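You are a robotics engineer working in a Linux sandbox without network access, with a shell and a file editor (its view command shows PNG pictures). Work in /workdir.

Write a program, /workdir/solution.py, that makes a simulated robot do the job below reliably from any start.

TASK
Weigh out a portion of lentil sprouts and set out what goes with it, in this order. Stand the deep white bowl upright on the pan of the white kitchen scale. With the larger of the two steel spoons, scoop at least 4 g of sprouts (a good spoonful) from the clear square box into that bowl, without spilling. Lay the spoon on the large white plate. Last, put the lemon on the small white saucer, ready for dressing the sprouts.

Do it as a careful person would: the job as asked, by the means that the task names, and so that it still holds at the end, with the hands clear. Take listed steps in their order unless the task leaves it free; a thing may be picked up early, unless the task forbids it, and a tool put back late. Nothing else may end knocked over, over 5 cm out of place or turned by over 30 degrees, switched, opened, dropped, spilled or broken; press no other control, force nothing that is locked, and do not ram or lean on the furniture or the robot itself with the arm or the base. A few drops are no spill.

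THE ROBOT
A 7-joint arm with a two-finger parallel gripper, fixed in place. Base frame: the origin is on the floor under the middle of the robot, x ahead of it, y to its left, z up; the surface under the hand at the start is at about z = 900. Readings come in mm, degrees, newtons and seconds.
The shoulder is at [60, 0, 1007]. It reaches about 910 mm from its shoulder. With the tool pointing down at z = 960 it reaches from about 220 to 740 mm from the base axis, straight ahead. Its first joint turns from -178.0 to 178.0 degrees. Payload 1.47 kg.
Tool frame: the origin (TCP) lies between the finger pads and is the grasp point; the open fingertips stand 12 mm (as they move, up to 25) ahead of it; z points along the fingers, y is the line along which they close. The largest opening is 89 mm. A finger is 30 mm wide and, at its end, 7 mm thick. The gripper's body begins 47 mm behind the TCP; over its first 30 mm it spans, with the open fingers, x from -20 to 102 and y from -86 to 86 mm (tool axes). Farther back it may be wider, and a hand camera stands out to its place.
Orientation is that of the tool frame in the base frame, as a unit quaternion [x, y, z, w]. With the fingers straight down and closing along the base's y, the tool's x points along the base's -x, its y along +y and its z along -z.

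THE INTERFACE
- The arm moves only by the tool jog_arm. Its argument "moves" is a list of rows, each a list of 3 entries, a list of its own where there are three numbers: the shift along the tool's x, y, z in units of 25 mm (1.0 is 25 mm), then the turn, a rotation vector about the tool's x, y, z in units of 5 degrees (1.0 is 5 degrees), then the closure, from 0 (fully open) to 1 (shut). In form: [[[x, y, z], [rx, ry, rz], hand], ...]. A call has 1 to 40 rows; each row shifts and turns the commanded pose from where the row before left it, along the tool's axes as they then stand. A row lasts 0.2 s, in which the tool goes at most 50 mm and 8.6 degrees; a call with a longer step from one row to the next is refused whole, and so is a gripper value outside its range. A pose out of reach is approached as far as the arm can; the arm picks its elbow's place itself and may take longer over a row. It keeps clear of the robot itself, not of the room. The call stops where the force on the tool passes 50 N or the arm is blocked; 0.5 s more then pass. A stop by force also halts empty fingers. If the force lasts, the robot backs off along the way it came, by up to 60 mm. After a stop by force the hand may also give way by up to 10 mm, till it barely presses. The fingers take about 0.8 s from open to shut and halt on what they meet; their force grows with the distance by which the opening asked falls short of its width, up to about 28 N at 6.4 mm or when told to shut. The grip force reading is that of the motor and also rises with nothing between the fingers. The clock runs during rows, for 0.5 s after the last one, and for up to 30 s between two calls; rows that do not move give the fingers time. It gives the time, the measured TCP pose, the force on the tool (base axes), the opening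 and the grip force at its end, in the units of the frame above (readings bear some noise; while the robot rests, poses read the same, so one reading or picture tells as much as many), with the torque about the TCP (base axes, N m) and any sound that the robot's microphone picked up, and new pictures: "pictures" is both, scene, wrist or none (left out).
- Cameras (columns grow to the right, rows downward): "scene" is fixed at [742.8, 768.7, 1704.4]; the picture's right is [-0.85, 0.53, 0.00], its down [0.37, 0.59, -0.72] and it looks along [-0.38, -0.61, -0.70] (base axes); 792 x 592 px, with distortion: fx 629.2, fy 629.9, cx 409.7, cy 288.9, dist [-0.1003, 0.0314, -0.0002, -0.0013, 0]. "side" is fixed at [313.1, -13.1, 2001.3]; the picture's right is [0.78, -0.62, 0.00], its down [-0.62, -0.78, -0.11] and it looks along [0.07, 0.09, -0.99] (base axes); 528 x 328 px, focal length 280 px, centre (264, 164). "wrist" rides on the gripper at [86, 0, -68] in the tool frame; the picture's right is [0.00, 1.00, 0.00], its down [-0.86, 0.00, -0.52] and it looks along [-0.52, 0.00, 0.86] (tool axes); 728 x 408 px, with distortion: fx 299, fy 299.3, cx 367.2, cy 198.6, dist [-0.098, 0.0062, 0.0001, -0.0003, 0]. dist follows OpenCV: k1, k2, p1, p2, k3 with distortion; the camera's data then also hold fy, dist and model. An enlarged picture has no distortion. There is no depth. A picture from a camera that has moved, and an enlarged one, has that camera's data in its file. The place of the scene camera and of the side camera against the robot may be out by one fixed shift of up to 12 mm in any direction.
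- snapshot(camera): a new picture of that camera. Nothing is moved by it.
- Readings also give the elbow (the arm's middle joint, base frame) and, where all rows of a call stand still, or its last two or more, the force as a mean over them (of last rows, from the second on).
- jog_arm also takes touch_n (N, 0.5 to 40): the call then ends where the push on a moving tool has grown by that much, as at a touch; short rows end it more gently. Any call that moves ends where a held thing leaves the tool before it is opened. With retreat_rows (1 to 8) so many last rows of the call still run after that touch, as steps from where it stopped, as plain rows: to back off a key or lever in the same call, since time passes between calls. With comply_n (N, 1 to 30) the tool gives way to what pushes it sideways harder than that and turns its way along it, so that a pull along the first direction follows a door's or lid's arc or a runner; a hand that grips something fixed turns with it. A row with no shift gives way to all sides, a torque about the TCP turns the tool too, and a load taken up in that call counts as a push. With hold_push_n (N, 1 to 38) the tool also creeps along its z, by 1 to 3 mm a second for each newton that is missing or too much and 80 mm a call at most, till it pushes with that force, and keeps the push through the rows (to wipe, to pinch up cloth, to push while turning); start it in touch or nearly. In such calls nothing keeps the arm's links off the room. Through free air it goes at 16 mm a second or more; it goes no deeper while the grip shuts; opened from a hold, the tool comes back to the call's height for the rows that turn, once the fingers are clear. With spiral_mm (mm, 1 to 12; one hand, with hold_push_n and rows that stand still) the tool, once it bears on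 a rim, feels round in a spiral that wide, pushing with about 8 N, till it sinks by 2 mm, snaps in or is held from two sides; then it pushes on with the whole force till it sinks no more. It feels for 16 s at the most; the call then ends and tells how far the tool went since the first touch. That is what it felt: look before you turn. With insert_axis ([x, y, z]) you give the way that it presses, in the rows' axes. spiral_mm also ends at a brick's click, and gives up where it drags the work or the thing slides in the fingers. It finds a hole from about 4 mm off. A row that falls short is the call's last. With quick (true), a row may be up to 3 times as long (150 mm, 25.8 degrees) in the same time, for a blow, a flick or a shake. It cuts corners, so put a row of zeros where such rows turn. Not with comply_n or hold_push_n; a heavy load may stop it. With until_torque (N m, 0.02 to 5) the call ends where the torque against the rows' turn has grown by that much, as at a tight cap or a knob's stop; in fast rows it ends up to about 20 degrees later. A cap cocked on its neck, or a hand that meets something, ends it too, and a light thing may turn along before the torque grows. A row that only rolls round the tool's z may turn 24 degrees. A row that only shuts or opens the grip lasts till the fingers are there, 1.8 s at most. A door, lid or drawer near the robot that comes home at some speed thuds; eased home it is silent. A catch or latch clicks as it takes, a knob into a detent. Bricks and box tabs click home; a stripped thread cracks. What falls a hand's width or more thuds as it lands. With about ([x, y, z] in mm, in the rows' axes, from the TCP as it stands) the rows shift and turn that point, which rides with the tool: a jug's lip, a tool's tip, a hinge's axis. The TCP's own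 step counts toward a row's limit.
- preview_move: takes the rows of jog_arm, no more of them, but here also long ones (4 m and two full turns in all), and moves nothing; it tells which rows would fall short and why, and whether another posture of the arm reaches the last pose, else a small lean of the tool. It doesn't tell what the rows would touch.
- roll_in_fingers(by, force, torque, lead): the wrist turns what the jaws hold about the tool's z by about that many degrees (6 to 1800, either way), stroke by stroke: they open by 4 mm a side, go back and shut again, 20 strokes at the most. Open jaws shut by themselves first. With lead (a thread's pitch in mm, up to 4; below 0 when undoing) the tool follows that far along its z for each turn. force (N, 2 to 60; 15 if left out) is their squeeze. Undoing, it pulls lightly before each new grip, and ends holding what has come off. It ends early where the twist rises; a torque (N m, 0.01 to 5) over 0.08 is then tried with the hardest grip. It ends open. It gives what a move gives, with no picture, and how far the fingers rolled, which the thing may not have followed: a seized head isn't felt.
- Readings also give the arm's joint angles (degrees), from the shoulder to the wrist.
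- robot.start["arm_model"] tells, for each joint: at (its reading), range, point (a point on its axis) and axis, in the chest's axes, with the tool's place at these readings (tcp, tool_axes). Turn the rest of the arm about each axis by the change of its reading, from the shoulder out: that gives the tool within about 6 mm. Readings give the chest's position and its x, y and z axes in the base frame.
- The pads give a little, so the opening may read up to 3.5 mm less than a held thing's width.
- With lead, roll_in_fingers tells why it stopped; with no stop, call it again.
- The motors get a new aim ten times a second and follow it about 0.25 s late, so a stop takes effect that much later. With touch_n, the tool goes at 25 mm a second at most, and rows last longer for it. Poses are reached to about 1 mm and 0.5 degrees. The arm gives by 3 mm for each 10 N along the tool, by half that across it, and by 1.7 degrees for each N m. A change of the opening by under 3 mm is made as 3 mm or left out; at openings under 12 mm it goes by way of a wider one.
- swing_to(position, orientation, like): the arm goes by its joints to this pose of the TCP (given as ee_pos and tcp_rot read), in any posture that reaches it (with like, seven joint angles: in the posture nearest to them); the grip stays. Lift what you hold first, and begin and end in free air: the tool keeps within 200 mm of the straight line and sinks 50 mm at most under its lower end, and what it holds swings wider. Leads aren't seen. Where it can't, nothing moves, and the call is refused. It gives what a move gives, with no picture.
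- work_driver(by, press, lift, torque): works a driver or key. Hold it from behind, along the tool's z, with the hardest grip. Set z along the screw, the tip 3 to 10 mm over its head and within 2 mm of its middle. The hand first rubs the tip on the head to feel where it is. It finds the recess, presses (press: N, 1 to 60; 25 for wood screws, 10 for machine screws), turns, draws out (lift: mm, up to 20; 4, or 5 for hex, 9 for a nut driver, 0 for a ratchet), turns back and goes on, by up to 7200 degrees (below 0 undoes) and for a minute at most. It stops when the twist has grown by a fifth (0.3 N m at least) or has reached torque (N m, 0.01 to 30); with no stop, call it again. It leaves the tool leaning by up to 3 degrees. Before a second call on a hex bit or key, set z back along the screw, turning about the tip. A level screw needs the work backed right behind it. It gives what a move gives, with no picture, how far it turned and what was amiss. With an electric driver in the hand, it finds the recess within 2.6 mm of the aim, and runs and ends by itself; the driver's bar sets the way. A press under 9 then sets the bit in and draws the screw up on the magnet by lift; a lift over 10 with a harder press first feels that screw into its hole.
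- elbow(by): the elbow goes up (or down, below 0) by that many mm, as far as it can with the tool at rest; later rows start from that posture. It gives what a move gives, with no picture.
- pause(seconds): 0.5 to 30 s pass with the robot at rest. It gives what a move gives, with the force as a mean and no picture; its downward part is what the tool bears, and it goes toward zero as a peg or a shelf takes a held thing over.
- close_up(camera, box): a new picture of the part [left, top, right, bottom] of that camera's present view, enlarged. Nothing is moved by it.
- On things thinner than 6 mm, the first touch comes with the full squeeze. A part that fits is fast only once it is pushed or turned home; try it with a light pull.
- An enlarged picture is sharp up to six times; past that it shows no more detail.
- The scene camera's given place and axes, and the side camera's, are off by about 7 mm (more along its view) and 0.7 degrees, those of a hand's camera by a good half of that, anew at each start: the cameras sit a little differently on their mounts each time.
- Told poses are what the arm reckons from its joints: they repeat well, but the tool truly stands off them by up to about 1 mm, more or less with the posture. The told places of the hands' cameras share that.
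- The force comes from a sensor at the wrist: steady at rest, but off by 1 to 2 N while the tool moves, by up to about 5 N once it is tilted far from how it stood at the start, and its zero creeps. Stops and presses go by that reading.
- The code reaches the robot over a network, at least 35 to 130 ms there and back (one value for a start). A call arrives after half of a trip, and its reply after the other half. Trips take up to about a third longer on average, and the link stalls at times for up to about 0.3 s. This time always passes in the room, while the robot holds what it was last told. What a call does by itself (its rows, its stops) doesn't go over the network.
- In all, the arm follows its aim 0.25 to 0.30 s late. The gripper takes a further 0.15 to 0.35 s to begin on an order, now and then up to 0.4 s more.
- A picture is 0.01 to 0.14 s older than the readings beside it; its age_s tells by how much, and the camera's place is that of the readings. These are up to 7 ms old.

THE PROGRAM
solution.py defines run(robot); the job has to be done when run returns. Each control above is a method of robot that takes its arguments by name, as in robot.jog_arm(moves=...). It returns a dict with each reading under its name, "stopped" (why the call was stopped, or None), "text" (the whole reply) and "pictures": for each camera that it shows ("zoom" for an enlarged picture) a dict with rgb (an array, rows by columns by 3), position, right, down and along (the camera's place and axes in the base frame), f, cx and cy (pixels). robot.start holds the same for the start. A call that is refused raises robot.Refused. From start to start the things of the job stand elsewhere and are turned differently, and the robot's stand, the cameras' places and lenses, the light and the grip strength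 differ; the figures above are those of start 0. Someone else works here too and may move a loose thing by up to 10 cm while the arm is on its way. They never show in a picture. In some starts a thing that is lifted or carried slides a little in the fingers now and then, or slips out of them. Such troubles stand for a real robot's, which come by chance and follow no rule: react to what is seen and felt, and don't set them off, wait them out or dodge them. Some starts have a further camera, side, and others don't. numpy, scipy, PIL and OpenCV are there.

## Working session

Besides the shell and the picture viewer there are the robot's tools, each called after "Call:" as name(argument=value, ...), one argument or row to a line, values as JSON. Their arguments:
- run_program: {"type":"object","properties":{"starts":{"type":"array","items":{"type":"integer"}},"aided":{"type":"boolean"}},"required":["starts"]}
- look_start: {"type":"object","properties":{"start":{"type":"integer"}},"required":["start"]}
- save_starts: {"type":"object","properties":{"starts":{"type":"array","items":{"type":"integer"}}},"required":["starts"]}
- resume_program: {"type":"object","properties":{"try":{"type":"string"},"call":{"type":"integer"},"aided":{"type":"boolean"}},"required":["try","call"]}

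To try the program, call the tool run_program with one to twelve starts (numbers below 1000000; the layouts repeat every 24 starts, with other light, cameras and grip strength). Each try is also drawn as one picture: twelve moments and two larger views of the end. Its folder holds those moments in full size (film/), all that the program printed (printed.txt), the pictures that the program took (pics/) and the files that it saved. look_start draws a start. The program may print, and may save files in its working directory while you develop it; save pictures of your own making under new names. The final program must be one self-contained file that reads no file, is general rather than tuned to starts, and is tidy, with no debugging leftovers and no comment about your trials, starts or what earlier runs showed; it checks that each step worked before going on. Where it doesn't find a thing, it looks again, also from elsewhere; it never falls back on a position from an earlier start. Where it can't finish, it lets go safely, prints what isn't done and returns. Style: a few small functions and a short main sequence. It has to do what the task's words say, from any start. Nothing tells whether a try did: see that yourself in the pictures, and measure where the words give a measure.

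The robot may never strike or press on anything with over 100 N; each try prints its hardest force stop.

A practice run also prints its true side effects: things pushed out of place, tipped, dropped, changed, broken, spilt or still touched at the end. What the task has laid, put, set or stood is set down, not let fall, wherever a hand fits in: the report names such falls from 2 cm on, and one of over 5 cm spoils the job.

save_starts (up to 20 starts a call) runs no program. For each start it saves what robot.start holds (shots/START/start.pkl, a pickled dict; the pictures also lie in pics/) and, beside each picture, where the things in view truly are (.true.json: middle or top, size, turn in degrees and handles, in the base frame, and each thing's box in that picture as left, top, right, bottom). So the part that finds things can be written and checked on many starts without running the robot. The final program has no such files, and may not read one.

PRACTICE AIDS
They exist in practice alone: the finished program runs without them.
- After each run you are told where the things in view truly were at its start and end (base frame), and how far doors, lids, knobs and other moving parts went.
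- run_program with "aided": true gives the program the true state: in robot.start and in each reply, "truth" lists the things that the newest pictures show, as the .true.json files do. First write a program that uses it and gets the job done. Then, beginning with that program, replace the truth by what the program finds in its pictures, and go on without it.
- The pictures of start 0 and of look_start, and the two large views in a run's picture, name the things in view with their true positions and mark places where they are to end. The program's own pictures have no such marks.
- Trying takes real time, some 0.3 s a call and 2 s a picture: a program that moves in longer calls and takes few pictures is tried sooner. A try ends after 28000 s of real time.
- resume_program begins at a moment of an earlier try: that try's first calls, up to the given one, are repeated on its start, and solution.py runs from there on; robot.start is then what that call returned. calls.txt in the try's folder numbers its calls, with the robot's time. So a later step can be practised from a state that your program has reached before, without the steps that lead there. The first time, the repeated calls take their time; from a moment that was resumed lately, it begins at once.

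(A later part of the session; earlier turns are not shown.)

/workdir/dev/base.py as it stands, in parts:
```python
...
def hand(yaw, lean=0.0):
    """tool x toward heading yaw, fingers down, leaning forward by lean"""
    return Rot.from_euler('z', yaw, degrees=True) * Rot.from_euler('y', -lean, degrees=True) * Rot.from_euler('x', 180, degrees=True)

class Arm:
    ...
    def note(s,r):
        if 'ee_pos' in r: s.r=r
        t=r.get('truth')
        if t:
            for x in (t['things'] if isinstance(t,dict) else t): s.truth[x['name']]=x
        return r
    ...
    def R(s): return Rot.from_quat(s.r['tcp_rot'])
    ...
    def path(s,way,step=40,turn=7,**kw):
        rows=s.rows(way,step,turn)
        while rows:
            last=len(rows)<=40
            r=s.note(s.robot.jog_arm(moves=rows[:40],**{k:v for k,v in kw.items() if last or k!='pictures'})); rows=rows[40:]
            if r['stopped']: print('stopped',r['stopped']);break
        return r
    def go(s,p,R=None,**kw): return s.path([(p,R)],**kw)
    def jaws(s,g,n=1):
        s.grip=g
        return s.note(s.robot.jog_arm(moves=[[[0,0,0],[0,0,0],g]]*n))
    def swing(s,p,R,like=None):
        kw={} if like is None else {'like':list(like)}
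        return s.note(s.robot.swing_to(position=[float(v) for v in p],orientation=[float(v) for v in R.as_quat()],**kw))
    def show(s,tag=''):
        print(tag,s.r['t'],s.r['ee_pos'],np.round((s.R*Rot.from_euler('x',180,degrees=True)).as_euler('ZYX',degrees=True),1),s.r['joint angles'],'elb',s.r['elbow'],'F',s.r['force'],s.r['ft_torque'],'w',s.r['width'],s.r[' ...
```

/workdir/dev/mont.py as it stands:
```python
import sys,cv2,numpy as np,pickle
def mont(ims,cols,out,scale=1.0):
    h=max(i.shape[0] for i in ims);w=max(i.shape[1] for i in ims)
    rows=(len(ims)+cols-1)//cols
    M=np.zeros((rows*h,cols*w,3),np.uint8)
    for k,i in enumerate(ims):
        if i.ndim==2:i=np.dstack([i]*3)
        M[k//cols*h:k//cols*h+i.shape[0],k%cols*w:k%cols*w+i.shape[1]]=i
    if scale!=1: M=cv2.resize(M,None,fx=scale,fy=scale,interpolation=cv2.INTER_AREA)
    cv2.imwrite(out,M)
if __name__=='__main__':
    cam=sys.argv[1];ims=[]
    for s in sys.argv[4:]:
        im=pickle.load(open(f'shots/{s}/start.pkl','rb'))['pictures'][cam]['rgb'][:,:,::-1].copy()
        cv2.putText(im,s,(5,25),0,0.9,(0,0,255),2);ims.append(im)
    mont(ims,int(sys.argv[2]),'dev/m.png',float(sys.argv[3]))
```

View /workdir/dev/m.png

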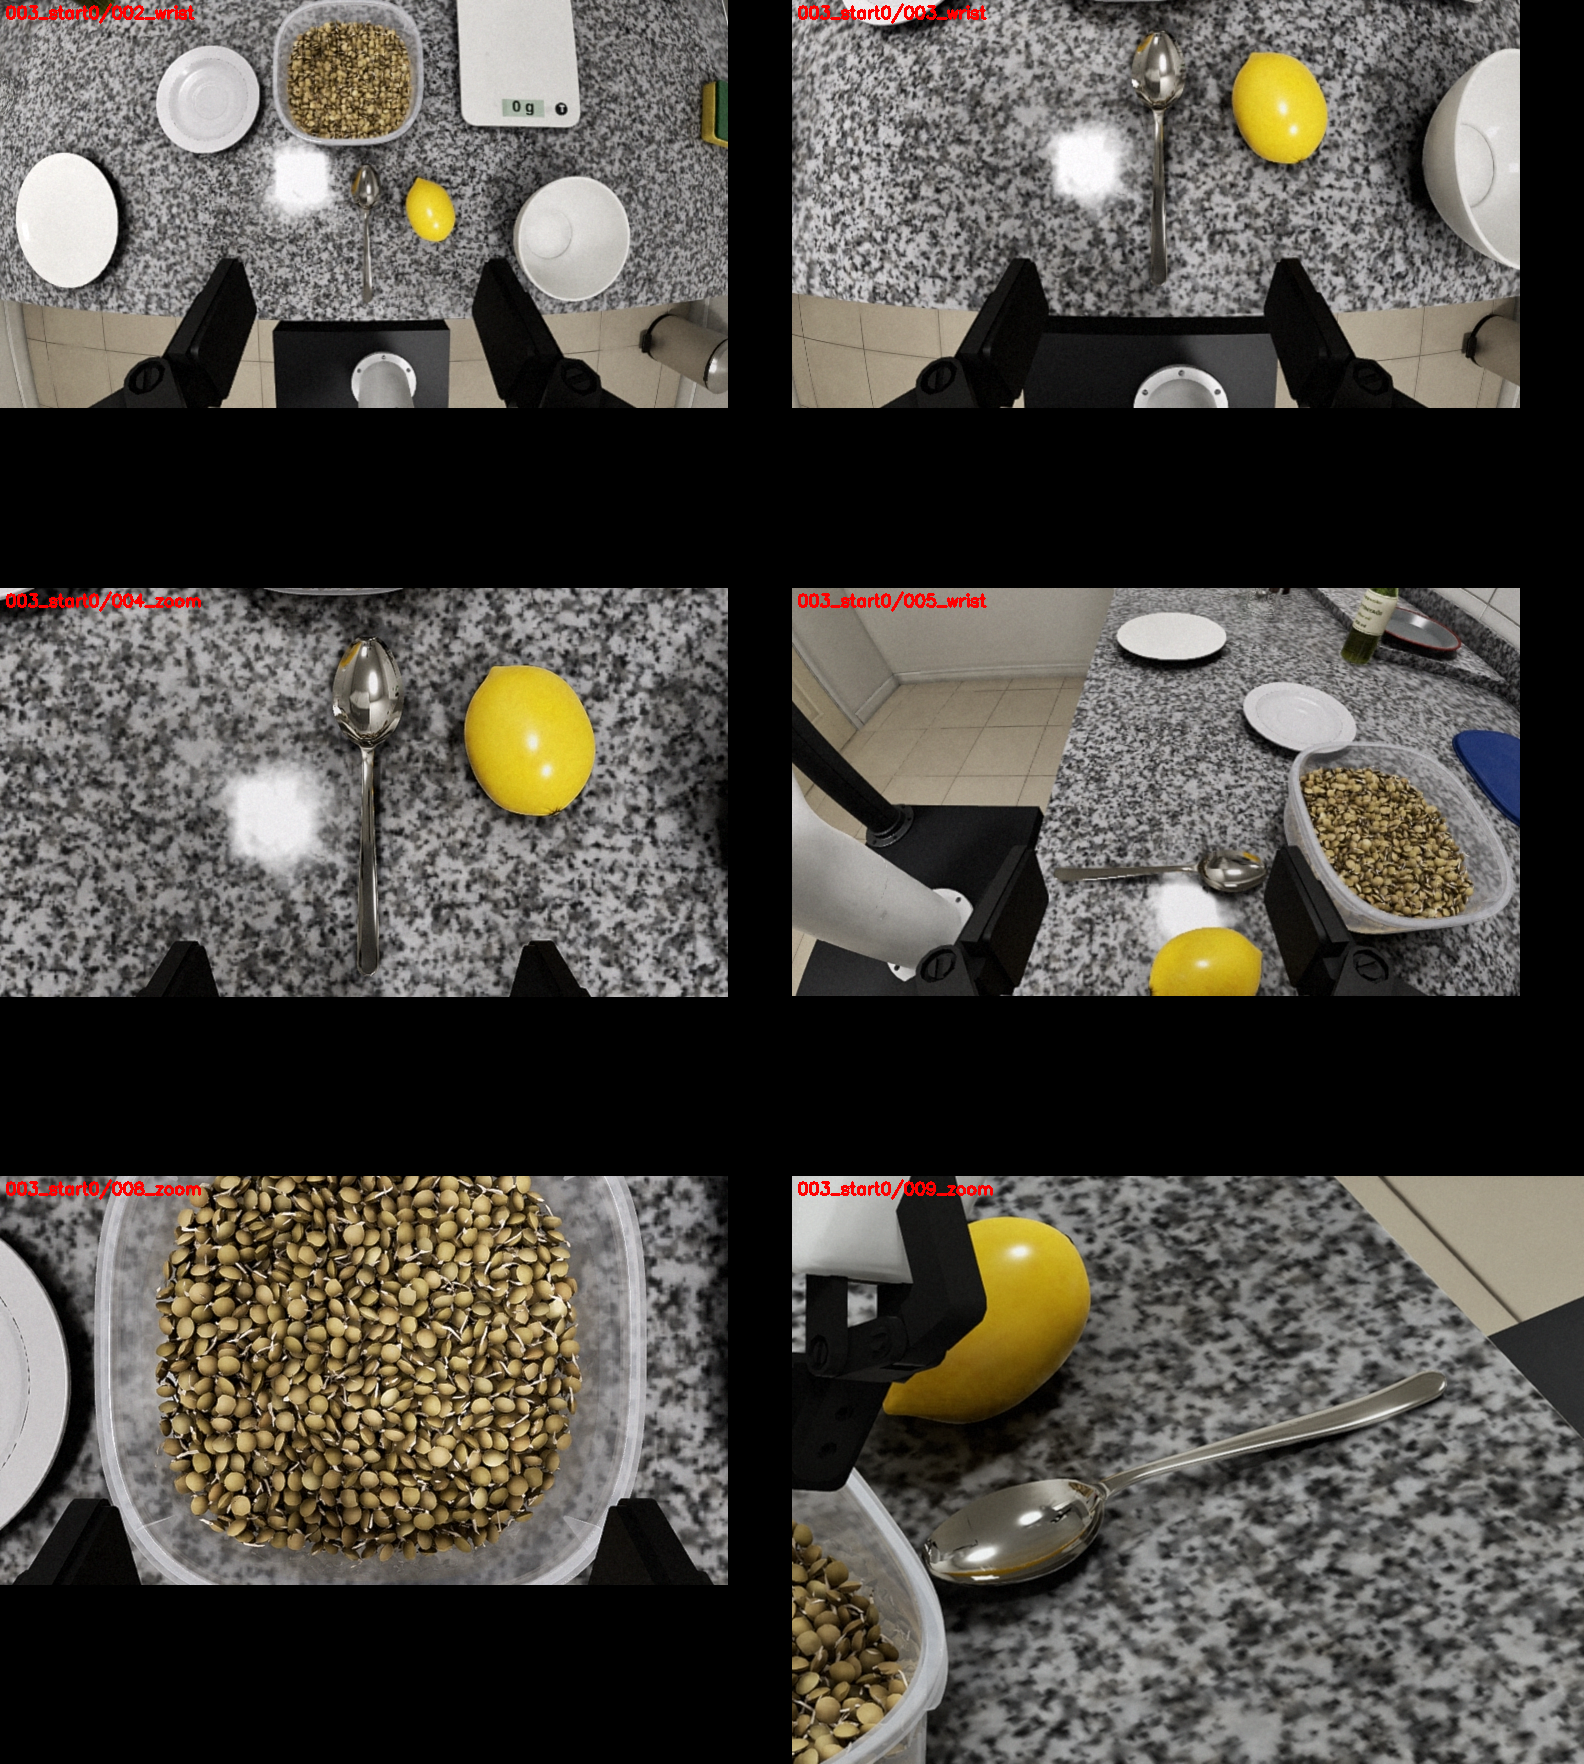

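```bash
cd /workdir; cat >> dev/base.py <<'E'

def project(pic, P):
    d=np.asarray(P,float)-pic['position']
    z=d@pic['along']; x=d@pic['right']/z; y=d@pic['down']/z
    if 'dist' in pic:
        k1,k2,p1,p2,k3=pic['dist']; r2=x*x+y*y; s=1+r2*(k1+r2*(k2+r2*k3))
        x,y=x*s+2*p1*x*y+p2*(r2+2*x*x), y*s+p1*(r2+2*y*y)+2*p2*x*y
    return np.stack([pic['cx']+pic['f']*x,pic['cy']+pic.get('fy',pic['f'])*y],-1)
def zoom(robot,cam,pic,P,half):
    u,v=project(pic,P); H,W=pic['rgb'].shape[:2]
    return robot.close_up(camera=cam,box=[int(max(0,u-half)),int(max(0,v-half*H/W)),int(min(W,u+half)),int(min(H,v+half*H/W))])['pictures']['zoom']
E
cat > dev/e2.py <<'E'
def run(robot):
    a=Arm(robot); pics={}
    r=a.swing([420,-100,1200],hand(0),[-13,-3,0,85,0,90,-13])
    r=a.go([450,60,1100],hand(-90,60)); a.show()
    r=a.go([400,120,1010],hand(-90,80),pictures='wrist'); a.show(); w=r['pictures']['wrist']; pics['a']=w
    pics['spoon']=zoom(robot,'wrist',w,[370,30,910],220)
    pics['bowl']=zoom(robot,'wrist',w,[369,-221,934],90)
    r=a.go([450,60,1100],hand(-90,60)); a.show()
    r=a.go([450,100,1100],hand(-30,0),pictures='both'); a.show(); s=r['pictures']['scene']
    pics['open']=zoom(robot,'scene',s,a.p+[0,0,30],70);pics['open_pose']=(a.p,a.R.as_quat())
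    for g in (0.25,0.5,0.6,0.7,0.8,1.0):
        a.jaws(g); a.show(g)
        r=robot.snapshot(camera='wrist'); pics['w%g'%g]=r['pictures']['wrist']
    pics['shut']=zoom(robot,'scene',s,a.p+[0,0,30],70)
    r=a.go([450,100,1100],hand(60,0),pictures='both'); a.show(); s=r['pictures']['scene']
    pics['shut2']=zoom(robot,'scene',s,a.p+[0,0,30],70);pics['shut2_pose']=(a.p,a.R.as_quat())
    a.grip=0
    r=a.go([550,0,1200],hand(0,110),pictures='wrist'); a.show(); pics['cab']=r['pictures']['wrist']
    r=a.go([550,0,1300],hand(0,110),pictures='wrist'); a.show(); pics['cab2']=r['pictures']['wrist']
    r=a.go([420,200,1200],hand(0,0)); a.show()
    for g in (0,0.5,0.75,1.0):
        a.grip=g; a.go([400,250,940],hand(0,0)); a.jaws(g)
        r=a.go([400,250,905],hand(0,0),step=2,touch_n=3); a.show('touch %g'%g); print(r['text'])
    a.go([400,250,960],hand(0,0))
    a.go([400,250,940],hand(0,35))
    r=a.go([400,250,905],hand(0,35),step=2,touch_n=3); a.show('touch lean');
    a.go([400,250,1000],hand(0,0))
    pickle.dump(pics,open('e2.pkl','wb'))
E
cat dev/base.py dev/e2.py > solution.py
```

```text
(no output)
```

Call:
run_program(
  starts=[0],
)

```text
start 0: the program ran to its end; ended at 61 s after 42 calls; force stops 0; side effects: none; picture: runs/004_start0/film.png
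truly, at the start (base frame, mm): cereal bowl middle [369.0, -221.0, 934.0], turned -104.0 degrees; kitchen scale pan top [643.0, -182.0, 918.0], turned -90.0 degrees; spoon middle [370.0, 30.0, 909.0], turned 0.0 degrees; sprout box middle [570.0, 50.0, 933.0], turned -90.0 degrees; side plate middle [391.0, 477.0, 910.0], turned -77.0 degrees; lemon middle [406.0, -50.0, 928.0], turned -163.0 degrees; saucer middle [557.0, 246.0, 909.0], turned -105.0 degrees; kitchen scale tare button middle [539.0, -237.0, 919.0], slid to -0.0 (shut 0.0, open 2.0); kitchen scale middle [625.0, -182.0, 909.0], turned -90.0 degrees; sponge middle [550.0, -545.0, 916.0]
truly, at the end (base frame, mm): cereal bowl middle [369.0, -221.0, 934.0], turned -104.0 degrees; kitchen scale pan top [643.0, -182.0, 918.0], turned -90.0 degrees; spoon middle [370.0, 30.0, 909.0], turned 0.0 degrees; sprout box middle [570.0, 50.0, 933.0], turned -90.0 degrees; side plate middle [391.0, 477.0, 910.0], turned -77.0 degrees; lemon middle [406.0, -50.0, 928.0], turned -163.0 degrees; saucer middle [557.0, 246.0, 909.0], turned -105.0 degrees; oil bottle middle [734.0, 443.0, 996.0], turned -70.0 degrees; bottle cap middle [734.0, 443.0, 1086.0], turned -70.0 degrees
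truly, parts that move: kitchen scale tare button slides from 0 (shut) to 2 (open) mm: -0 at the start, -0 to -0 on the way, -0 at the end
the tool changed by as much as was asked; the commanded pose now lies on the row's line, as far along as the tool got
touch 0.75 50.2 [399.7, 249.9, 925.4] [0. 0. 0.] [-13.1, -9.4, 47.9, 130.9, 8.5, 55.7, 29.6] elb [56.0, 41.0, 1301.9] F [0.0, -0.1, 0.9] [0.01, 0.02, -0.01] w 22.1 0.0 stopped in row 10: the force on the tool changed by as much as was asked; the commanded pose now lies on the row's line, as far along as the tool got
t: 50.2
ee_pos: [399.7, 249.9, 925.4]
tcp_rot: [1.0, 0.0, 0.0, 0.0]
force: [0.0, -0.1, 0.9]
ft_torque: [0.01, 0.02, -0.01]
width: 22.1
grasp_force: 0.0
joint angles: [-13.1, -9.4, 47.9, 130.9, 8.5, 55.7, 29.6]
elbow: [56.0, 41.0, 1301.9]
joints allow a turn about the tool's z of: [160.0, -210.0]
chest position: [-0.1, -0.3, 1007.0]
chest axes: [[1.0, 0.0, 0.0], [0.0, 1.0, 0.0], [0.0, 0.0, 1.0]]
stopped in row 10: the force on the tool changed by as much as was asked; the commanded pose now lies on the row's line, as far along as the tool got
stopped stopped in row 10: the force on the tool changed by as much as was asked; the commanded pose now lies on the row's line, as far along as the tool got
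touch 1 54.8 [400.5, 250.7, 924.5] [-0.   0.1 -0.1] [-12.9, -8.9, 47.8, 130.7, 8.0, 55.7, 30.0] elb [58.9, 40.0, 1302.0] F [0.0, 0.3, 0.8] [-0.05, 0.03, -0.01] w 0.0 22.0 stopped in row 10: the force on the tool changed by as much as was asked; the commanded pose now lies on the row's line, as far along as the tool got
t: 54.8
ee_pos: [400.5, 250.7, 924.5]
tcp_rot: [1.0, 0.0, -0.001, 0.001]
force: [0.0, 0.3, 0.8]
ft_torque: [-0.05, 0.03, -0.01]
width: 0.0
grasp_force: 22.0
joint angles: [-12.9, -8.9, 47.8, 130.7, 8.0, 55.7, 30.0]
elbow: [58.9, 40.0, 1302.0]
joints allow a turn about the tool's z of: [160.0, -210.0]
chest position: [-0.1, -0.3, 1007.0]
chest axes: [[1.0, 0.0, 0.0], [0.0, 1.0, 0.0], [0.0, 0.0, 1.0]]
stopped in row 10: the force on the tool changed by as much as was asked; the commanded pose now lies on the row's line, as far along as the tool got
stopped stopped in row 8: the force on the tool changed by as much as was asked; the commanded pose now lies on the row's line, as far along as the tool got
touch lean 59.3 [400.4, 249.7, 928.8] [ -0.  -34.7  -0.2] [-11.5, -33.7, 58.1, 154.8, 8.4, 19.8, 40.9] elb [-68.0, 70.9, 1266.0] F [0.1, -0.6, 0.5] [0.05, 0.03, 0.02] w 0.0 22.2 stopped in row 8: the force on the tool changed by as much as was asked; the commanded pose now lies on the row's line, as far along as the tool got
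```

```bash
cd /workdir; grep -E '^(touch|[0-9. ])' runs/004_start0/printed.txt | cut -c1-230; python3 - <<'E'
import pickle,sys,cv2
sys.path.insert(0,'dev')
from mont import mont
p=pickle.load(open('runs/004_start0/e2.pkl','rb'))
mont([p[k]['rgb'][:,:,::-1] for k in ('spoon','bowl','cab','cab2','open','shut','shut2','w0.8')],2,'dev/m.png',1)
E
```

```text
 7.5 [449.9, 60.3, 1100.4] [-90.6 -59.8   0.5] [-63.7, -16.8, 91.7, 107.8, -36.4, 99.5, 117.1] elb [68.9, 100.2, 1287.1] F [0.1, 0.5, 0.1] [-0.06, -0.01, 0.03] w 88.7 0.0 None
 8.6 [399.6, 119.4, 1009.6] [-90.3 -80.3   0.4] [-72.5, -38.8, 111.4, 113.5, -29.0, 100.0, 124.5] elb [46.9, 203.9, 1222.9] F [0.2, 0.4, -0.1] [-0.09, -0.04, 0.03] w 88.7 0.1 None
 9.9 [450.7, 61.0, 1099.8] [-88.8 -59.4  -0.8] [-63.5, -16.6, 91.5, 107.9, -36.3, 99.2, 116.3] elb [69.1, 99.0, 1287.1] F [0.0, 0.8, -0.1] [-0.11, -0.04, 0.03] w 88.7 0.2 None
 12.8 [450.0, 100.1, 1100.4] [-30.3  -0.1   0.1] [-17.6, -16.6, 26.8, 110.0, 7.4, 84.7, 37.8] elb [29.9, 34.1, 1300.9] F [0.1, 0.0, 0.0] [-0.01, 0.02, 0.02] w 88.7 0.2 None
0.25 14.3 [450.0, 99.9, 1100.4] [-30.4  -0.1   0.1] [-17.7, -16.6, 26.8, 110.0, 7.4, 84.7, 37.9] elb [29.9, 34.1, 1300.9] F [0.0, 0.0, 0.2] [-0.01, 0.0, 0.0] w 66.6 0.1 None
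0.5 15.5 [450.0, 99.9, 1100.4] [-30.4  -0.1   0.1] [-17.7, -16.6, 26.8, 110.0, 7.4, 84.7, 37.9] elb [29.9, 34.1, 1300.9] F [-0.1, 0.1, 0.2] [-0.02, -0.01, 0.01] w 44.9 0.0 None
0.6 16.7 [450.0, 99.9, 1100.4] [-30.4  -0.1   0.1] [-17.7, -16.6, 26.8, 110.0, 7.4, 84.7, 37.9] elb [29.9, 34.1, 1300.9] F [-0.1, 0.0, 0.2] [-0.01, -0.01, 0.01] w 36.0 0.0 None
0.7 17.7 [450.0, 99.9, 1100.4] [-30.4  -0.1   0.1] [-17.7, -16.6, 26.8, 110.0, 7.4, 84.7, 37.9] elb [29.9, 34.1, 1300.9] F [0.1, 0.0, 0.3] [-0.02, 0.02, 0.01] w 26.9 0.1 None
0.8 18.9 [450.0, 99.9, 1100.4] [-30.4  -0.1   0.1] [-17.7, -16.6, 26.8, 110.0, 7.4, 84.7, 37.9] elb [29.9, 34.1, 1300.9] F [0.0, 0.0, 0.3] [-0.01, 0.01, 0.01] w 18.0 0.1 None
1.0 20.2 [450.0, 99.9, 1100.4] [-30.4  -0.1   0.1] [-17.7, -16.6, 26.8, 110.0, 7.4, 84.7, 37.9] elb [29.9, 34.1, 1300.9] F [0.0, 0.1, 0.2] [-0.02, 0.02, 0.01] w 0.0 22.8 None
 23.4 [450.4, 99.3, 1100.2] [60.   0.1 -0.4] [-4.8, -15.1, 16.3, 110.1, 3.9, 84.3, -49.4] elb [34.0, 16.9, 1303.0] F [0.4, 0.4, 0.0] [-0.06, 0.06, -0.01] w 0.0 22.6 None
 27.8 [549.8, 0.5, 1199.3] [ 179.5  -70.2 -179.5] [99.4, -49.6, -77.5, 151.1, 2.8, -80.8, -54.5] elb [145.9, -204.1, 1206.0] F [0.0, 0.0, -0.2] [0.02, -0.02, 0.0] w 88.7 0.0 None
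 29.1 [549.8, -0.7, 1300.4] [-179.8  -70.   179.7] [89.2, -46.9, -57.2, 142.7, 18.5, -67.5, -59.9] elb [101.0, -195.0, 1228.0] F [0.0, -0.3, 0.2] [0.02, 0.04, 0.03] w 88.7 0.1 None
 34.4 [419.6, 199.0, 1200.1] [-0.1 -0.3 -0.2] [-16.8, -10.3, 39.2, 86.4, 6.3, 101.3, 23.3] elb [58.0, 34.9, 1303.1] F [0.2, 0.1, 0.2] [-0.01, 0.02, 0.0] w 88.7 0.0 None
touch 0 41.0 [400.5, 250.0, 912.6] [ 0.1  0.3 -0.1] [-14.0, -7.5, 49.2, 131.7, 7.2, 53.7, 30.5] elb [65.1, 40.0, 1302.2] F [0.1, -0.1, 0.5] [0.0, -0.01, -0.01] w 88.7 0.2 stopped in row 17: the force on the tool changed by as much
touch 0.5 45.6 [399.8, 250.0, 923.9] [-0.  -0.1  0.1] [-13.3, -9.4, 48.2, 131.2, 8.5, 55.2, 29.6] elb [56.0, 41.0, 1301.9] F [-0.1, 0.2, 0.8] [-0.05, 0.05, -0.01] w 43.9 0.1 stopped in row 11: the force on the tool changed by as m
touch 0.75 50.2 [399.7, 249.9, 925.4] [0. 0. 0.] [-13.1, -9.4, 47.9, 130.9, 8.5, 55.7, 29.6] elb [56.0, 41.0, 1301.9] F [0.0, -0.1, 0.9] [0.01, 0.02, -0.01] w 22.1 0.0 stopped in row 10: the force on the tool changed by as much as
touch 1 54.8 [400.5, 250.7, 924.5] [-0.   0.1 -0.1] [-12.9, -8.9, 47.8, 130.7, 8.0, 55.7, 30.0] elb [58.9, 40.0, 1302.0] F [0.0, 0.3, 0.8] [-0.05, 0.03, -0.01] w 0.0 22.0 stopped in row 10: the force on the tool changed by as much
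touch lean 59.3 [400.4, 249.7, 928.8] [ -0.  -34.7  -0.2] [-11.5, -33.7, 58.1, 154.8, 8.4, 19.8, 40.9] elb [-68.0, 70.9, 1266.0] F [0.1, -0.6, 0.5] [0.05, 0.03, 0.02] w 0.0 22.2 stopped in row 8: the force on the tool changed by a
```

View /workdir/dev/m.png

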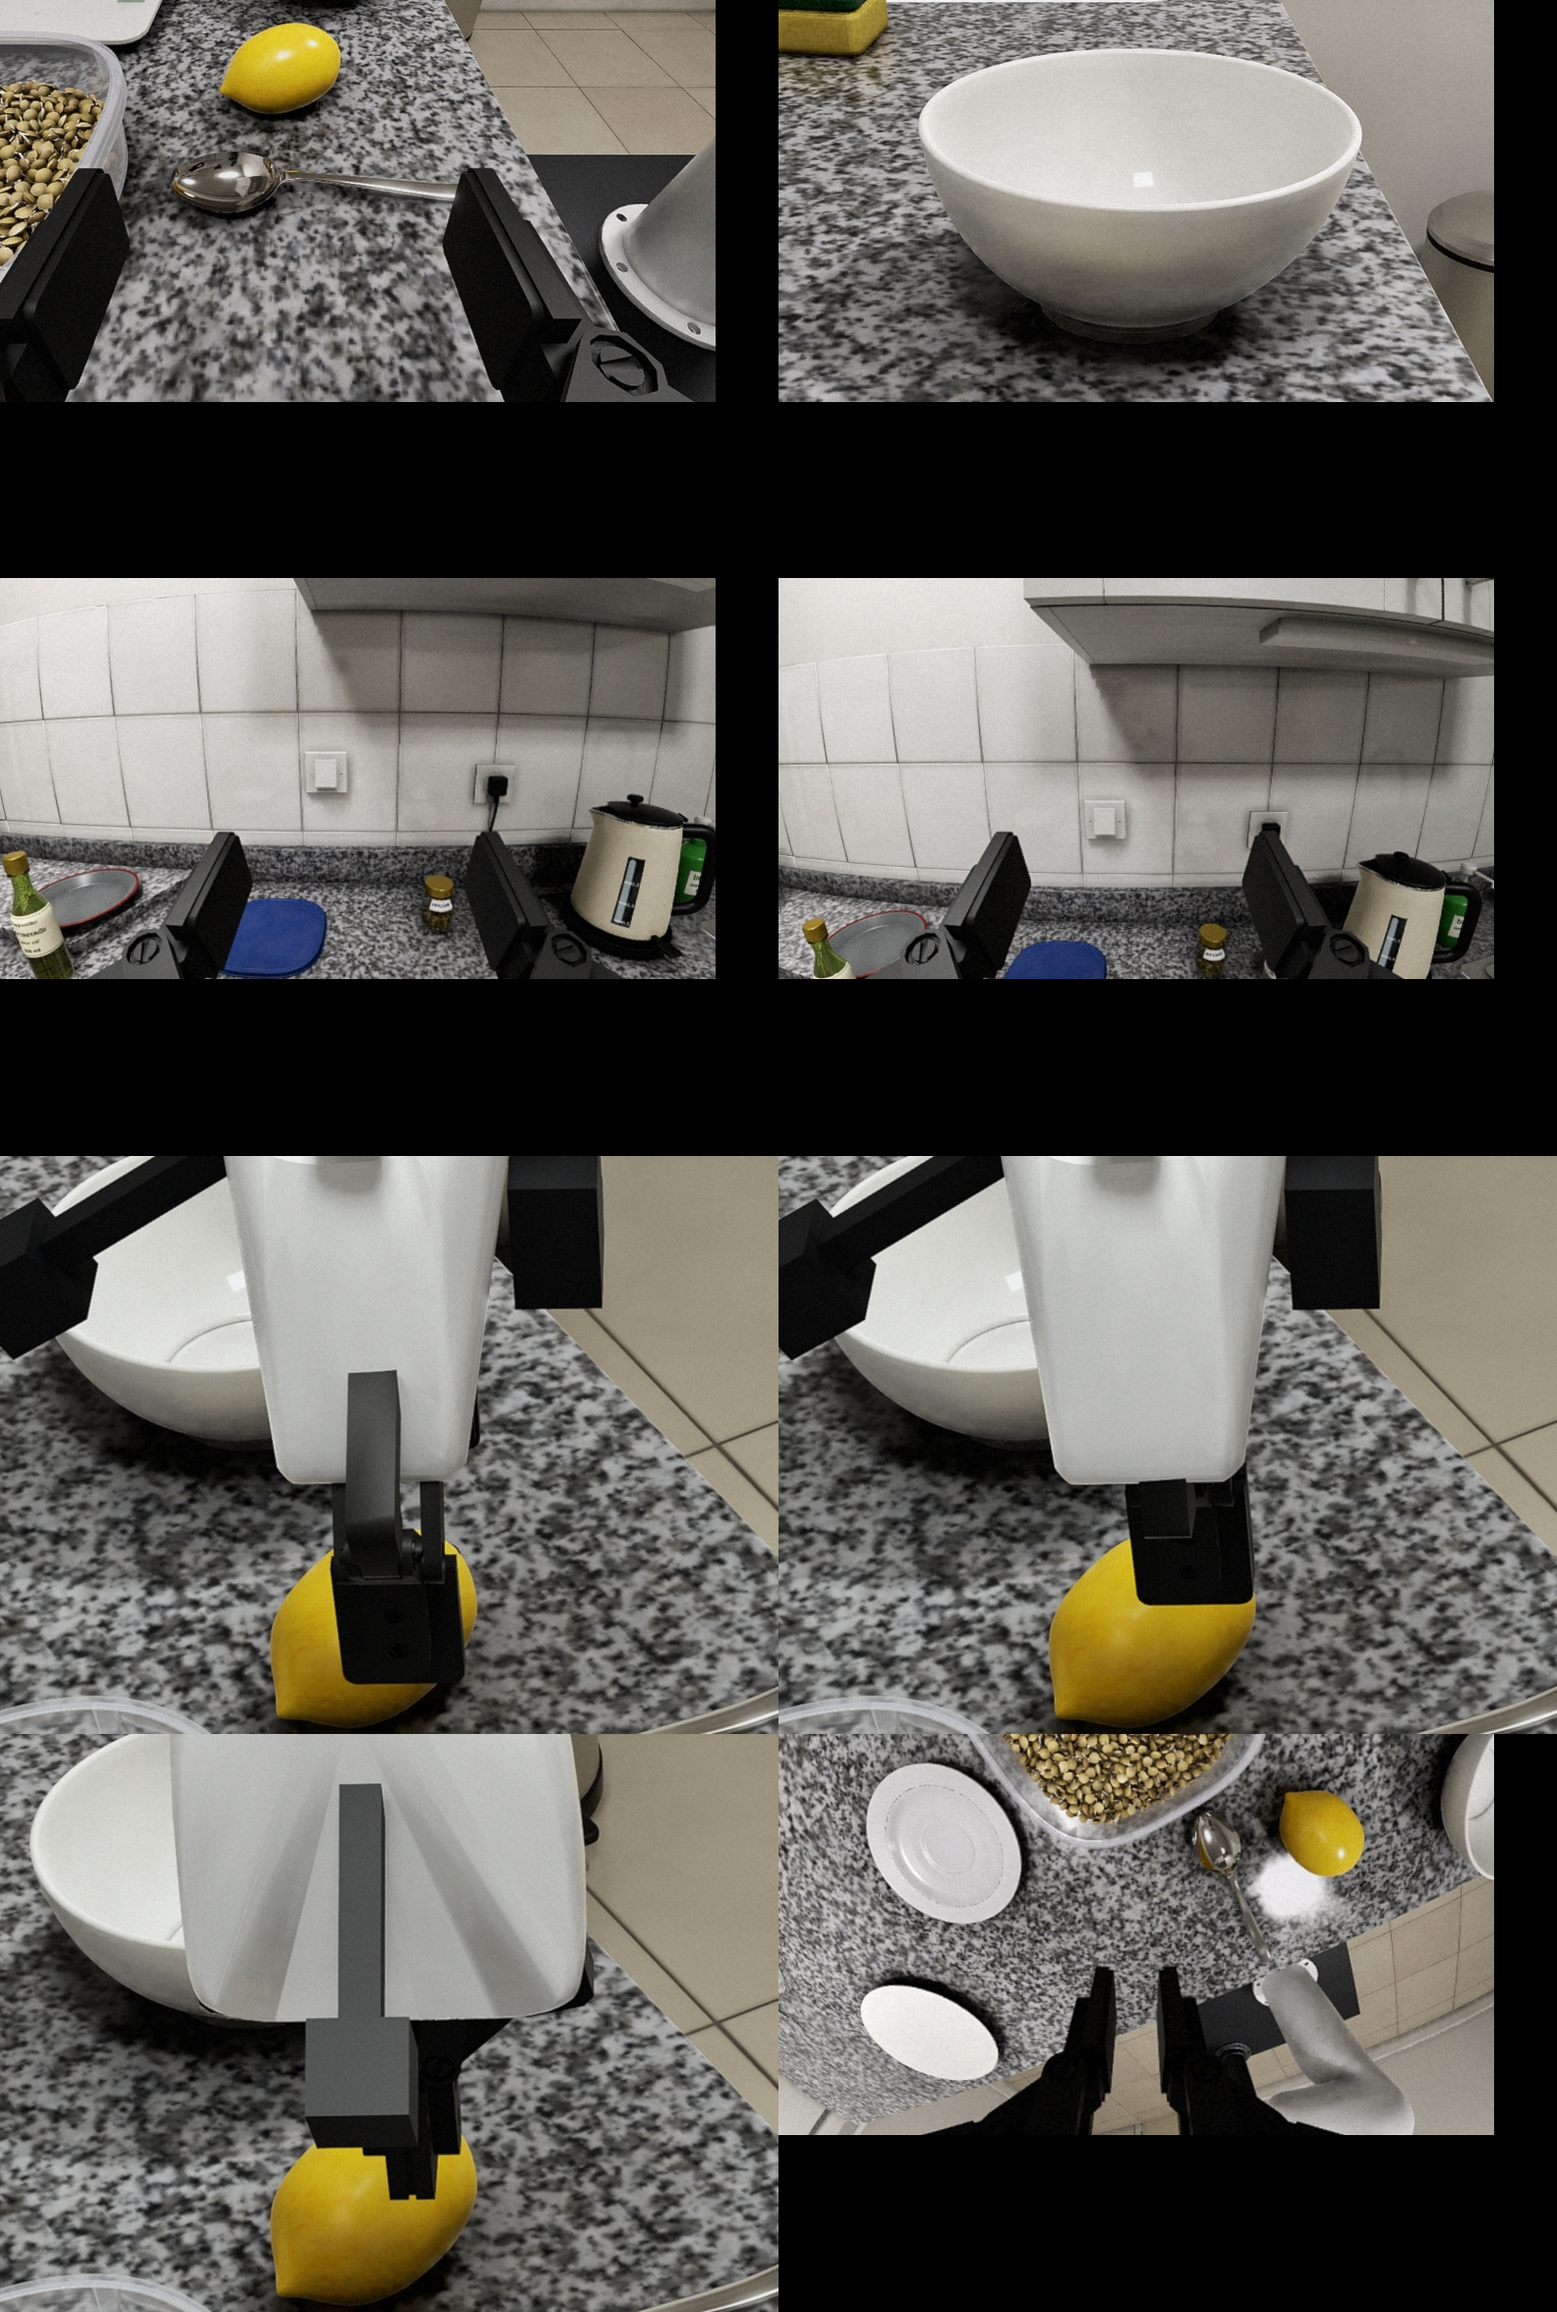

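```bash
cd /workdir; cat >> dev/base.py <<'E'
def ray(pic,uv):
    uv=np.asarray(uv,float).reshape(-1,2)
    K=np.array([[pic['f'],0,pic['cx']],[0,pic.get('fy',pic['f']),pic['cy']],[0,0,1]])
    n=cv2.undistortPointsIter(uv[:,None],K,np.asarray(pic.get('dist',np.zeros(5)),float),None,None,(3,40,1e-6))[:,0]
    return n[:,:1]*pic['right']+n[:,1:]*pic['down']+pic['along']
def tri(pairs):
    A=np.zeros((3,3));b=np.zeros(3)
    for pic,uv in pairs:
        d=ray(pic,uv)[0];d/=np.linalg.norm(d);M=np.eye(3)-np.outer(d,d);A+=M;b+=M@pic['position']
    return np.linalg.solve(A,b)
def on_plane(pic,uv,val,ax=2):
    d=ray(pic,uv); return pic['position']+d*((val-pic['position'][ax])/d[:,ax:ax+1])
E
python3 - <<'E'
import pickle,sys,cv2
sys.path.insert(0,'dev')
from base import *
p=pickle.load(open('runs/004_start0/e2.pkl','rb'));q=pickle.load(open('runs/003_start0/e1.pkl','rb'))
k=1584/1568
c=tri([(p['cab'],(312*k,614*k-588)),(p['cab2'],(1102*k-792,668*k-588))]);print('cab back corner',c)
print('front',on_plane(p['cab2'],(1032*k-792,609*k-588),c[2]), on_plane(p['cab2'],(1290*k-792,622*k-588),c[2]))
# bowl silhouette
b=p['bowl']; im=b['rgb'][:,:,::-1].copy()
prof=[(0,31),(5,32),(8,38),(14,47),(22,55),(32,62),(44,68),(56,72),(68,75)]
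L=on_plane(b,[(925*k-792,132*k),(1371*k-792,132*k)],967);print(L); cx,cy=L.mean(0)[:2]
t=np.linspace(0,6.283,200)
for z,r in prof:
    uv=project(b,np.c_[cx+r*np.cos(t),cy+r*np.sin(t),0*t+900+z]); cv2.polylines(im,[uv.astype(np.int32)],True,(0,0,255),1)
# spoon: plan view and side profile on plane y=30
def ortho(pic,P):
    uv=project(pic,P).astype(np.float32); return cv2.remap(pic['rgb'][:,:,::-1],uv[...,0],uv[...,1],cv2.INTER_CUBIC)
X,Y=np.meshgrid(np.arange(260,480,.25),np.arange(60,0,-.25))
o1=ortho(q['c']['zoom'],np.dstack([X,Y,0*X+912]))
X,Z=np.meshgrid(np.arange(260,480,.25),np.arange(945,885,-.25))
o2=ortho(p['spoon'],np.dstack([X,0*X+30,Z])); o3=ortho(q['g']['zoom'],np.dstack([X,0*X+30,Z])); o4=ortho(q['d']['wrist'],np.dstack([X,0*X+30,Z]))
for o in (o1,o2,o3,o4):
    for x in range(0,880,40): o[::4,x]=(0,0,255)
    for y in range(20,240,40): o[y,::4]=(0,0,255)
from mont import mont
mont([np.vstack([o1,o2,o3,o4]),im],2,'dev/m.png')
E
```

```text
cab back corner [1058.39498425   92.0033266  1460.76029638]
front [[ 737.04999931  102.62572051 1460.76029638]] [[ 767.50253344 -148.36755789 1460.76029638]]
[[ 442.22150589 -205.11266929  967.        ]
 [ 296.21620297 -205.95503613  967.        ]]
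```

View /workdir/dev/m.png

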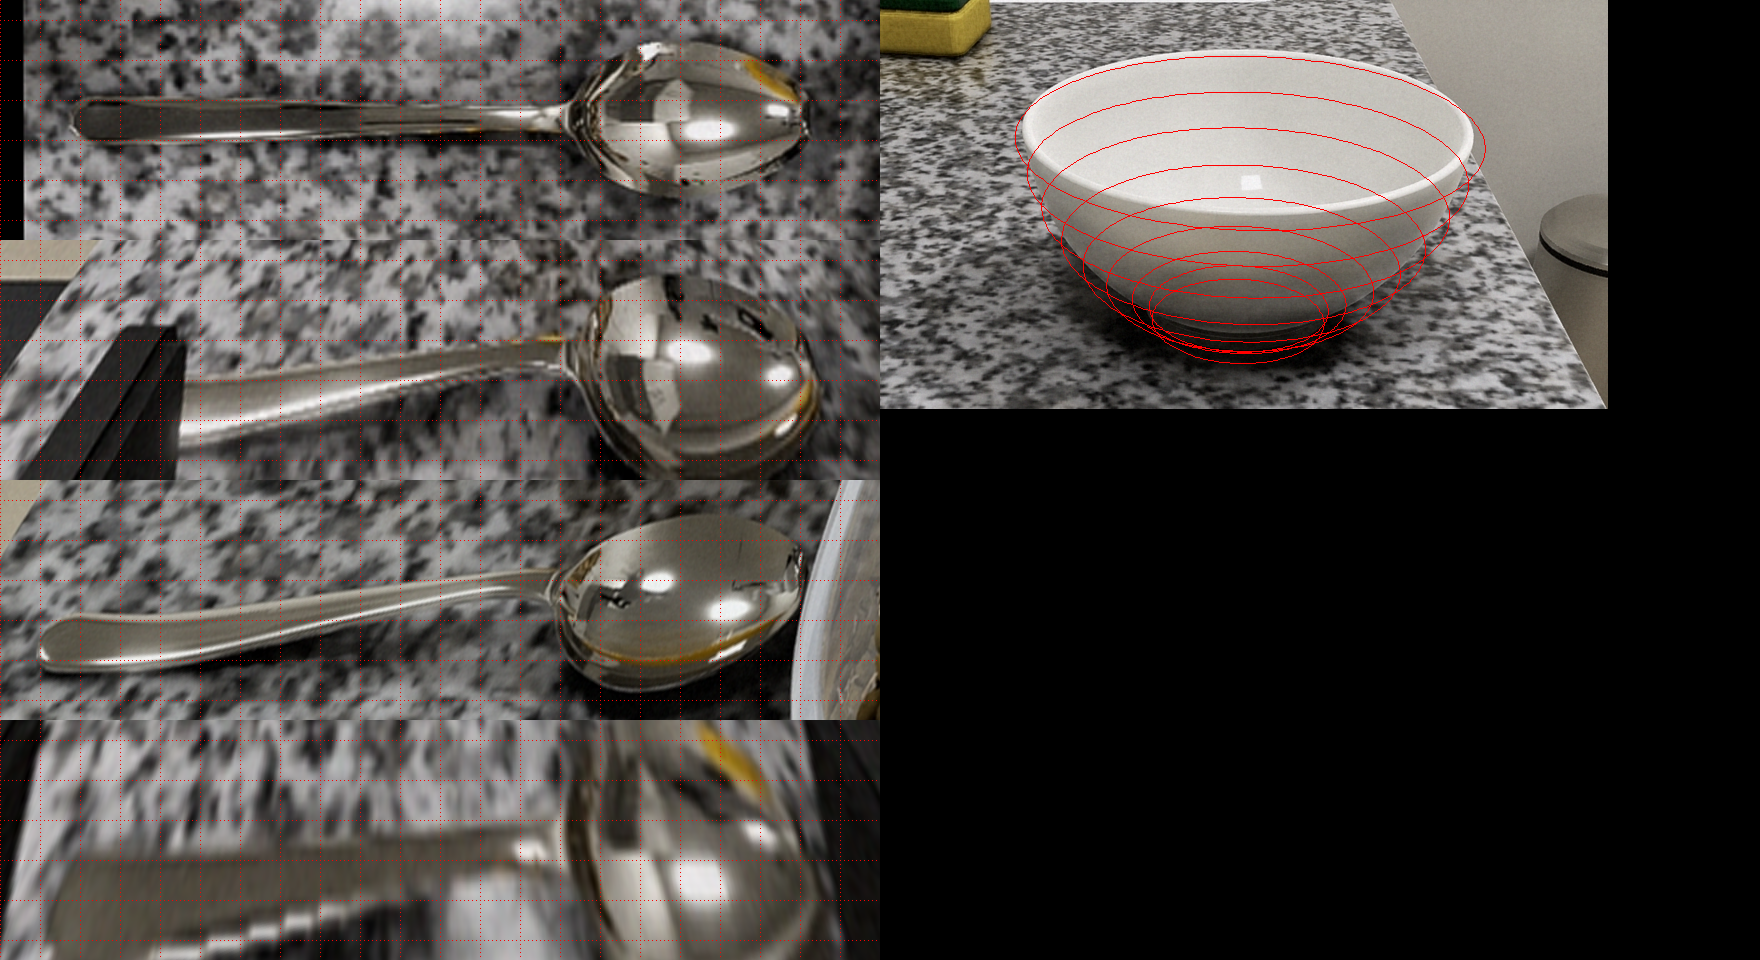

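```bash
cd /workdir; cat > dev/e3.py <<'E'
def V(*a): return np.array(a,float)
def dirv(y): return V(np.cos(np.radians(y)),np.sin(np.radians(y)),0)
def scz(robot,P,half=70): return zoom(robot,'scene',robot.start['pictures']['scene'],P,half)
def run(robot):
    a=Arm(robot); T=dict(a.truth); pics={}
    b=V(*T['cereal bowl']['centre']); pan=V(*T['kitchen scale pan']['top'])
    a.swing([420,-100,1200],hand(0),[-13,-3,0,85,0,90,-13])
    yaw=-20; u=dirv(yaw-90)
    R=Rot.from_rotvec(dirv(yaw)*np.radians(20))*hand(yaw)
    print(R.apply([0,0,1]),u)
    off=u*73+V(0,0,66); g=V(b[0],b[1],900)+off
    a.grip=0.55
    a.go(g-R.apply([0,0,80]),R,pictures='wrist'); a.go(g,step=15); a.show()
    a.jaws(1.0); a.show('grip')
    a.go(g+V(0,0,60),step=10); r=robot.pause(seconds=0.5); a.note(r); a.show('lifted'); scz(robot,b+V(0,0,60),90)
    a.go(pan+off+V(0,0,40),step=25,pictures='wrist'); a.show()
    a.go(pan+off+V(0,0,10),step=15); a.show()
    a.go(pan+off+V(0,0,-8),step=2,touch_n=2.5); a.show('down'); scz(robot,pan+V(0,0,30),90)
    a.jaws(0.6); a.go(a.p-R.apply([0,0,70]),step=15,pictures='wrist'); a.show()
    a.go(V(520,-150,1100),hand(-10,31),pictures='wrist')
    # spoon
    s=T['spoon']; c=V(*s['centre']); yaw=s['yaw']; LEAN=30
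    R=hand(yaw,LEAN); d=dirv(yaw)
    corner=V(c[0],c[1],901.0)+d*(-30)
    g=corner-R.apply([-15,0,25])
    a.grip=0.65
    a.go(g+V(0,0,80),R,pictures='wrist'); a.go(g+V(0,0,8),step=15); a.go(g-V(0,0,5),step=2,touch_n=2); a.show('table')
    a.go(a.p+V(0,0,1.0)); a.show()
    a.jaws(1.0); a.show('grip'); scz(robot,c)
    print(a.truth['spoon'])
    a.go(a.p+V(0,0,100),step=15,pictures='wrist'); a.show('lifted'); print(a.truth['spoon']); scz(robot,c+V(0,0,100))
E
cat dev/base.py dev/e3.py > solution.py
```

```text
(no output)
```

Call:
run_program(
  starts=[0],
  aided=true,
)

```text
start 0: the program ran to its end; ended at 35 s after 22 calls; force stops 0; side effects: spoon is still touched; picture: runs/005_start0/film.png
truly, at the start (base frame, mm): cereal bowl middle [369.0, -221.0, 934.0], turned -104.0 degrees; kitchen scale pan top [643.0, -182.0, 918.0], turned -90.0 degrees; spoon middle [370.0, 30.0, 909.0], turned 0.0 degrees; sprout box middle [570.0, 50.0, 933.0], turned -90.0 degrees; side plate middle [391.0, 477.0, 910.0], turned -77.0 degrees; lemon middle [406.0, -50.0, 928.0], turned -163.0 degrees; saucer middle [557.0, 246.0, 909.0], turned -105.0 degrees; kitchen scale tare button middle [539.0, -237.0, 919.0], slid to -0.0 (shut 0.0, open 2.0); kitchen scale middle [625.0, -182.0, 909.0], turned -90.0 degrees; sponge middle [550.0, -545.0, 916.0]
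truly, at the end (base frame, mm): cereal bowl middle [646.0, -179.0, 952.0], turned -105.0 degrees; kitchen scale pan top [643.0, -182.0, 918.0], turned -90.0 degrees; spoon middle [370.0, 30.0, 1009.0], turned 0.0 degrees; sprout box middle [570.0, 50.0, 933.0], turned -90.0 degrees; side plate middle [391.0, 477.0, 910.0], turned -77.0 degrees; lemon middle [406.0, -50.0, 928.0], turned -163.0 degrees; saucer middle [557.0, 246.0, 909.0], turned -105.0 degrees; kitchen scale tare button middle [539.0, -237.0, 919.0], slid to -0.0 (shut 0.0, open 2.0); kitchen scale middle [625.0, -182.0, 909.0], turned -90.0 degrees
truly, parts that move: kitchen scale tare button slides from 0 (shut) to 2 (open) mm: -0 at the start, -0 to -0 on the way, -0 at the end; kettle switch turns from 0 (shut) to 14 (open) degrees: 0 at the start, 0 to 0 on the way, 0 at the end; dial turns from 0 (shut) to 355 (open) degrees: 0 at the start, 0 to 0 on the way, 0 at the end; kettle lid turns from 0 (shut) to 82 (open) degrees: -0 at the start, -0 to -0 on the way, -0 at the end
  -0.   20.3] [-28.5, -5.9, -25.5, 112.8, 14.3, 84.2, -36.3] elb [64.1, -28.0, 1303.1] F [0.0, 0.4, -3.4] [-0.26, 0.09, -0.03] w 12.2 27.4 None
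 16.1 [617.8, -251.7, 1023.0] [-20.1  -0.   20.3] [-22.2, 32.5, -15.6, 65.4, 27.7, 89.1, -17.5] elb [239.9, -88.0, 1227.0] F [0.0, 0.2, -3.3] [-0.25, 0.11, 0.0] w 12.2 27.9 None
 17.9 [618.5, -249.8, 993.0] [-20.1  -0.   20.3] [-21.3, 32.1, -15.4, 70.8, 27.8, 84.4, -19.0] elb [240.1, -84.9, 1227.9] F [-0.1, 0.2, -3.1] [-0.24, 0.09, -0.02] w 12.2 27.4 None
stopped stopped in row 9: the force on the tool changed by as much as was asked; the commanded pose now lies on the row's line, as far along as the tool got
down 20.1 [618.8, -250.5, 982.2] [-20.2   0.1  20.3] [-21.3, 32.3, -15.3, 72.2, 27.9, 82.9, -19.6] elb [241.1, -85.0, 1228.1] F [-0.1, 0.0, -2.0] [-0.18, 0.07, -0.02] w 12.2 27.7 stopped in row 9: the force on the tool changed by as much as was asked; the commanded pose now lies on the row's line, as far along as the tool got
 23.1 [610.2, -272.5, 1047.3] [-20.2   0.1  20.3] [-25.7, 35.1, -15.1, 57.1, 27.9, 95.1, -17.5] elb [242.9, -103.0, 1217.8] F [0.2, 0.2, 0.0] [0.0, 0.04, -0.01] w 35.7 0.0 None
stopped stopped in row 7: the force on the tool changed by as much as was asked; the commanded pose now lies on the row's line, as far along as the tool got
table 30.6 [340.3, 29.9, 929.0] [ -0.3 -30.1   0.1] [2.0, -68.7, 10.4, 180.6, 8.8, 38.1, 3.1] elb [-195.0, 0.0, 1161.0] F [-0.1, 0.2, 0.7] [-0.03, 0.03, -0.03] w 30.9 0.0 stopped in row 7: the force on the tool changed by as much as was asked; the commanded pose now lies on the row's line, as far along as the tool got
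 31.3 [340.5, 29.9, 930.0] [ -0.1 -30.1   0. ] [2.0, -68.9, 10.4, 180.5, 8.8, 38.3, 3.1] elb [-195.0, 0.0, 1161.0] F [0.0, 0.2, 0.3] [-0.02, 0.04, -0.03] w 30.9 0.0 None
grip 32.7 [340.5, 30.0, 930.0] [ -0.1 -30.1   0. ] [2.0, -68.9, 10.4, 180.5, 8.8, 38.3, 3.1] elb [-195.0, 0.0, 1161.0] F [0.1, 0.3, 0.3] [-0.02, 0.03, -0.02] w 9.5 28.0 None
{'name': 'spoon', 'centre': [370.0, 30.0, 909.0], 'size': [189.0, 39.0, 18.0], 'yaw': 0.0, 'tilt': 0, 'foot_top_z': [900.0, 918.0], 'handles': [[344.0, 30.0, 908.0]]}
lifted 34.7 [340.4, 29.8, 1030.7] [ -0.3 -30.1   0.1] [-0.6, -69.6, 7.5, 164.2, 6.1, 55.2, 2.0] elb [-196.0, 9.8, 1158.1] F [0.5, 0.3, -0.2] [-0.02, 0.1, -0.04] w 9.5 28.0 None
{'name': 'spoon', 'centre': [370.0, 30.0, 1010.0], 'size': [189.0, 39.0, 18.0], 'yaw': 0.0, 'tilt': 0, 'foot_top_z': [1001.0, 1019.0], 'handles': [[344.0, 30.0, 1009.0]]}
```

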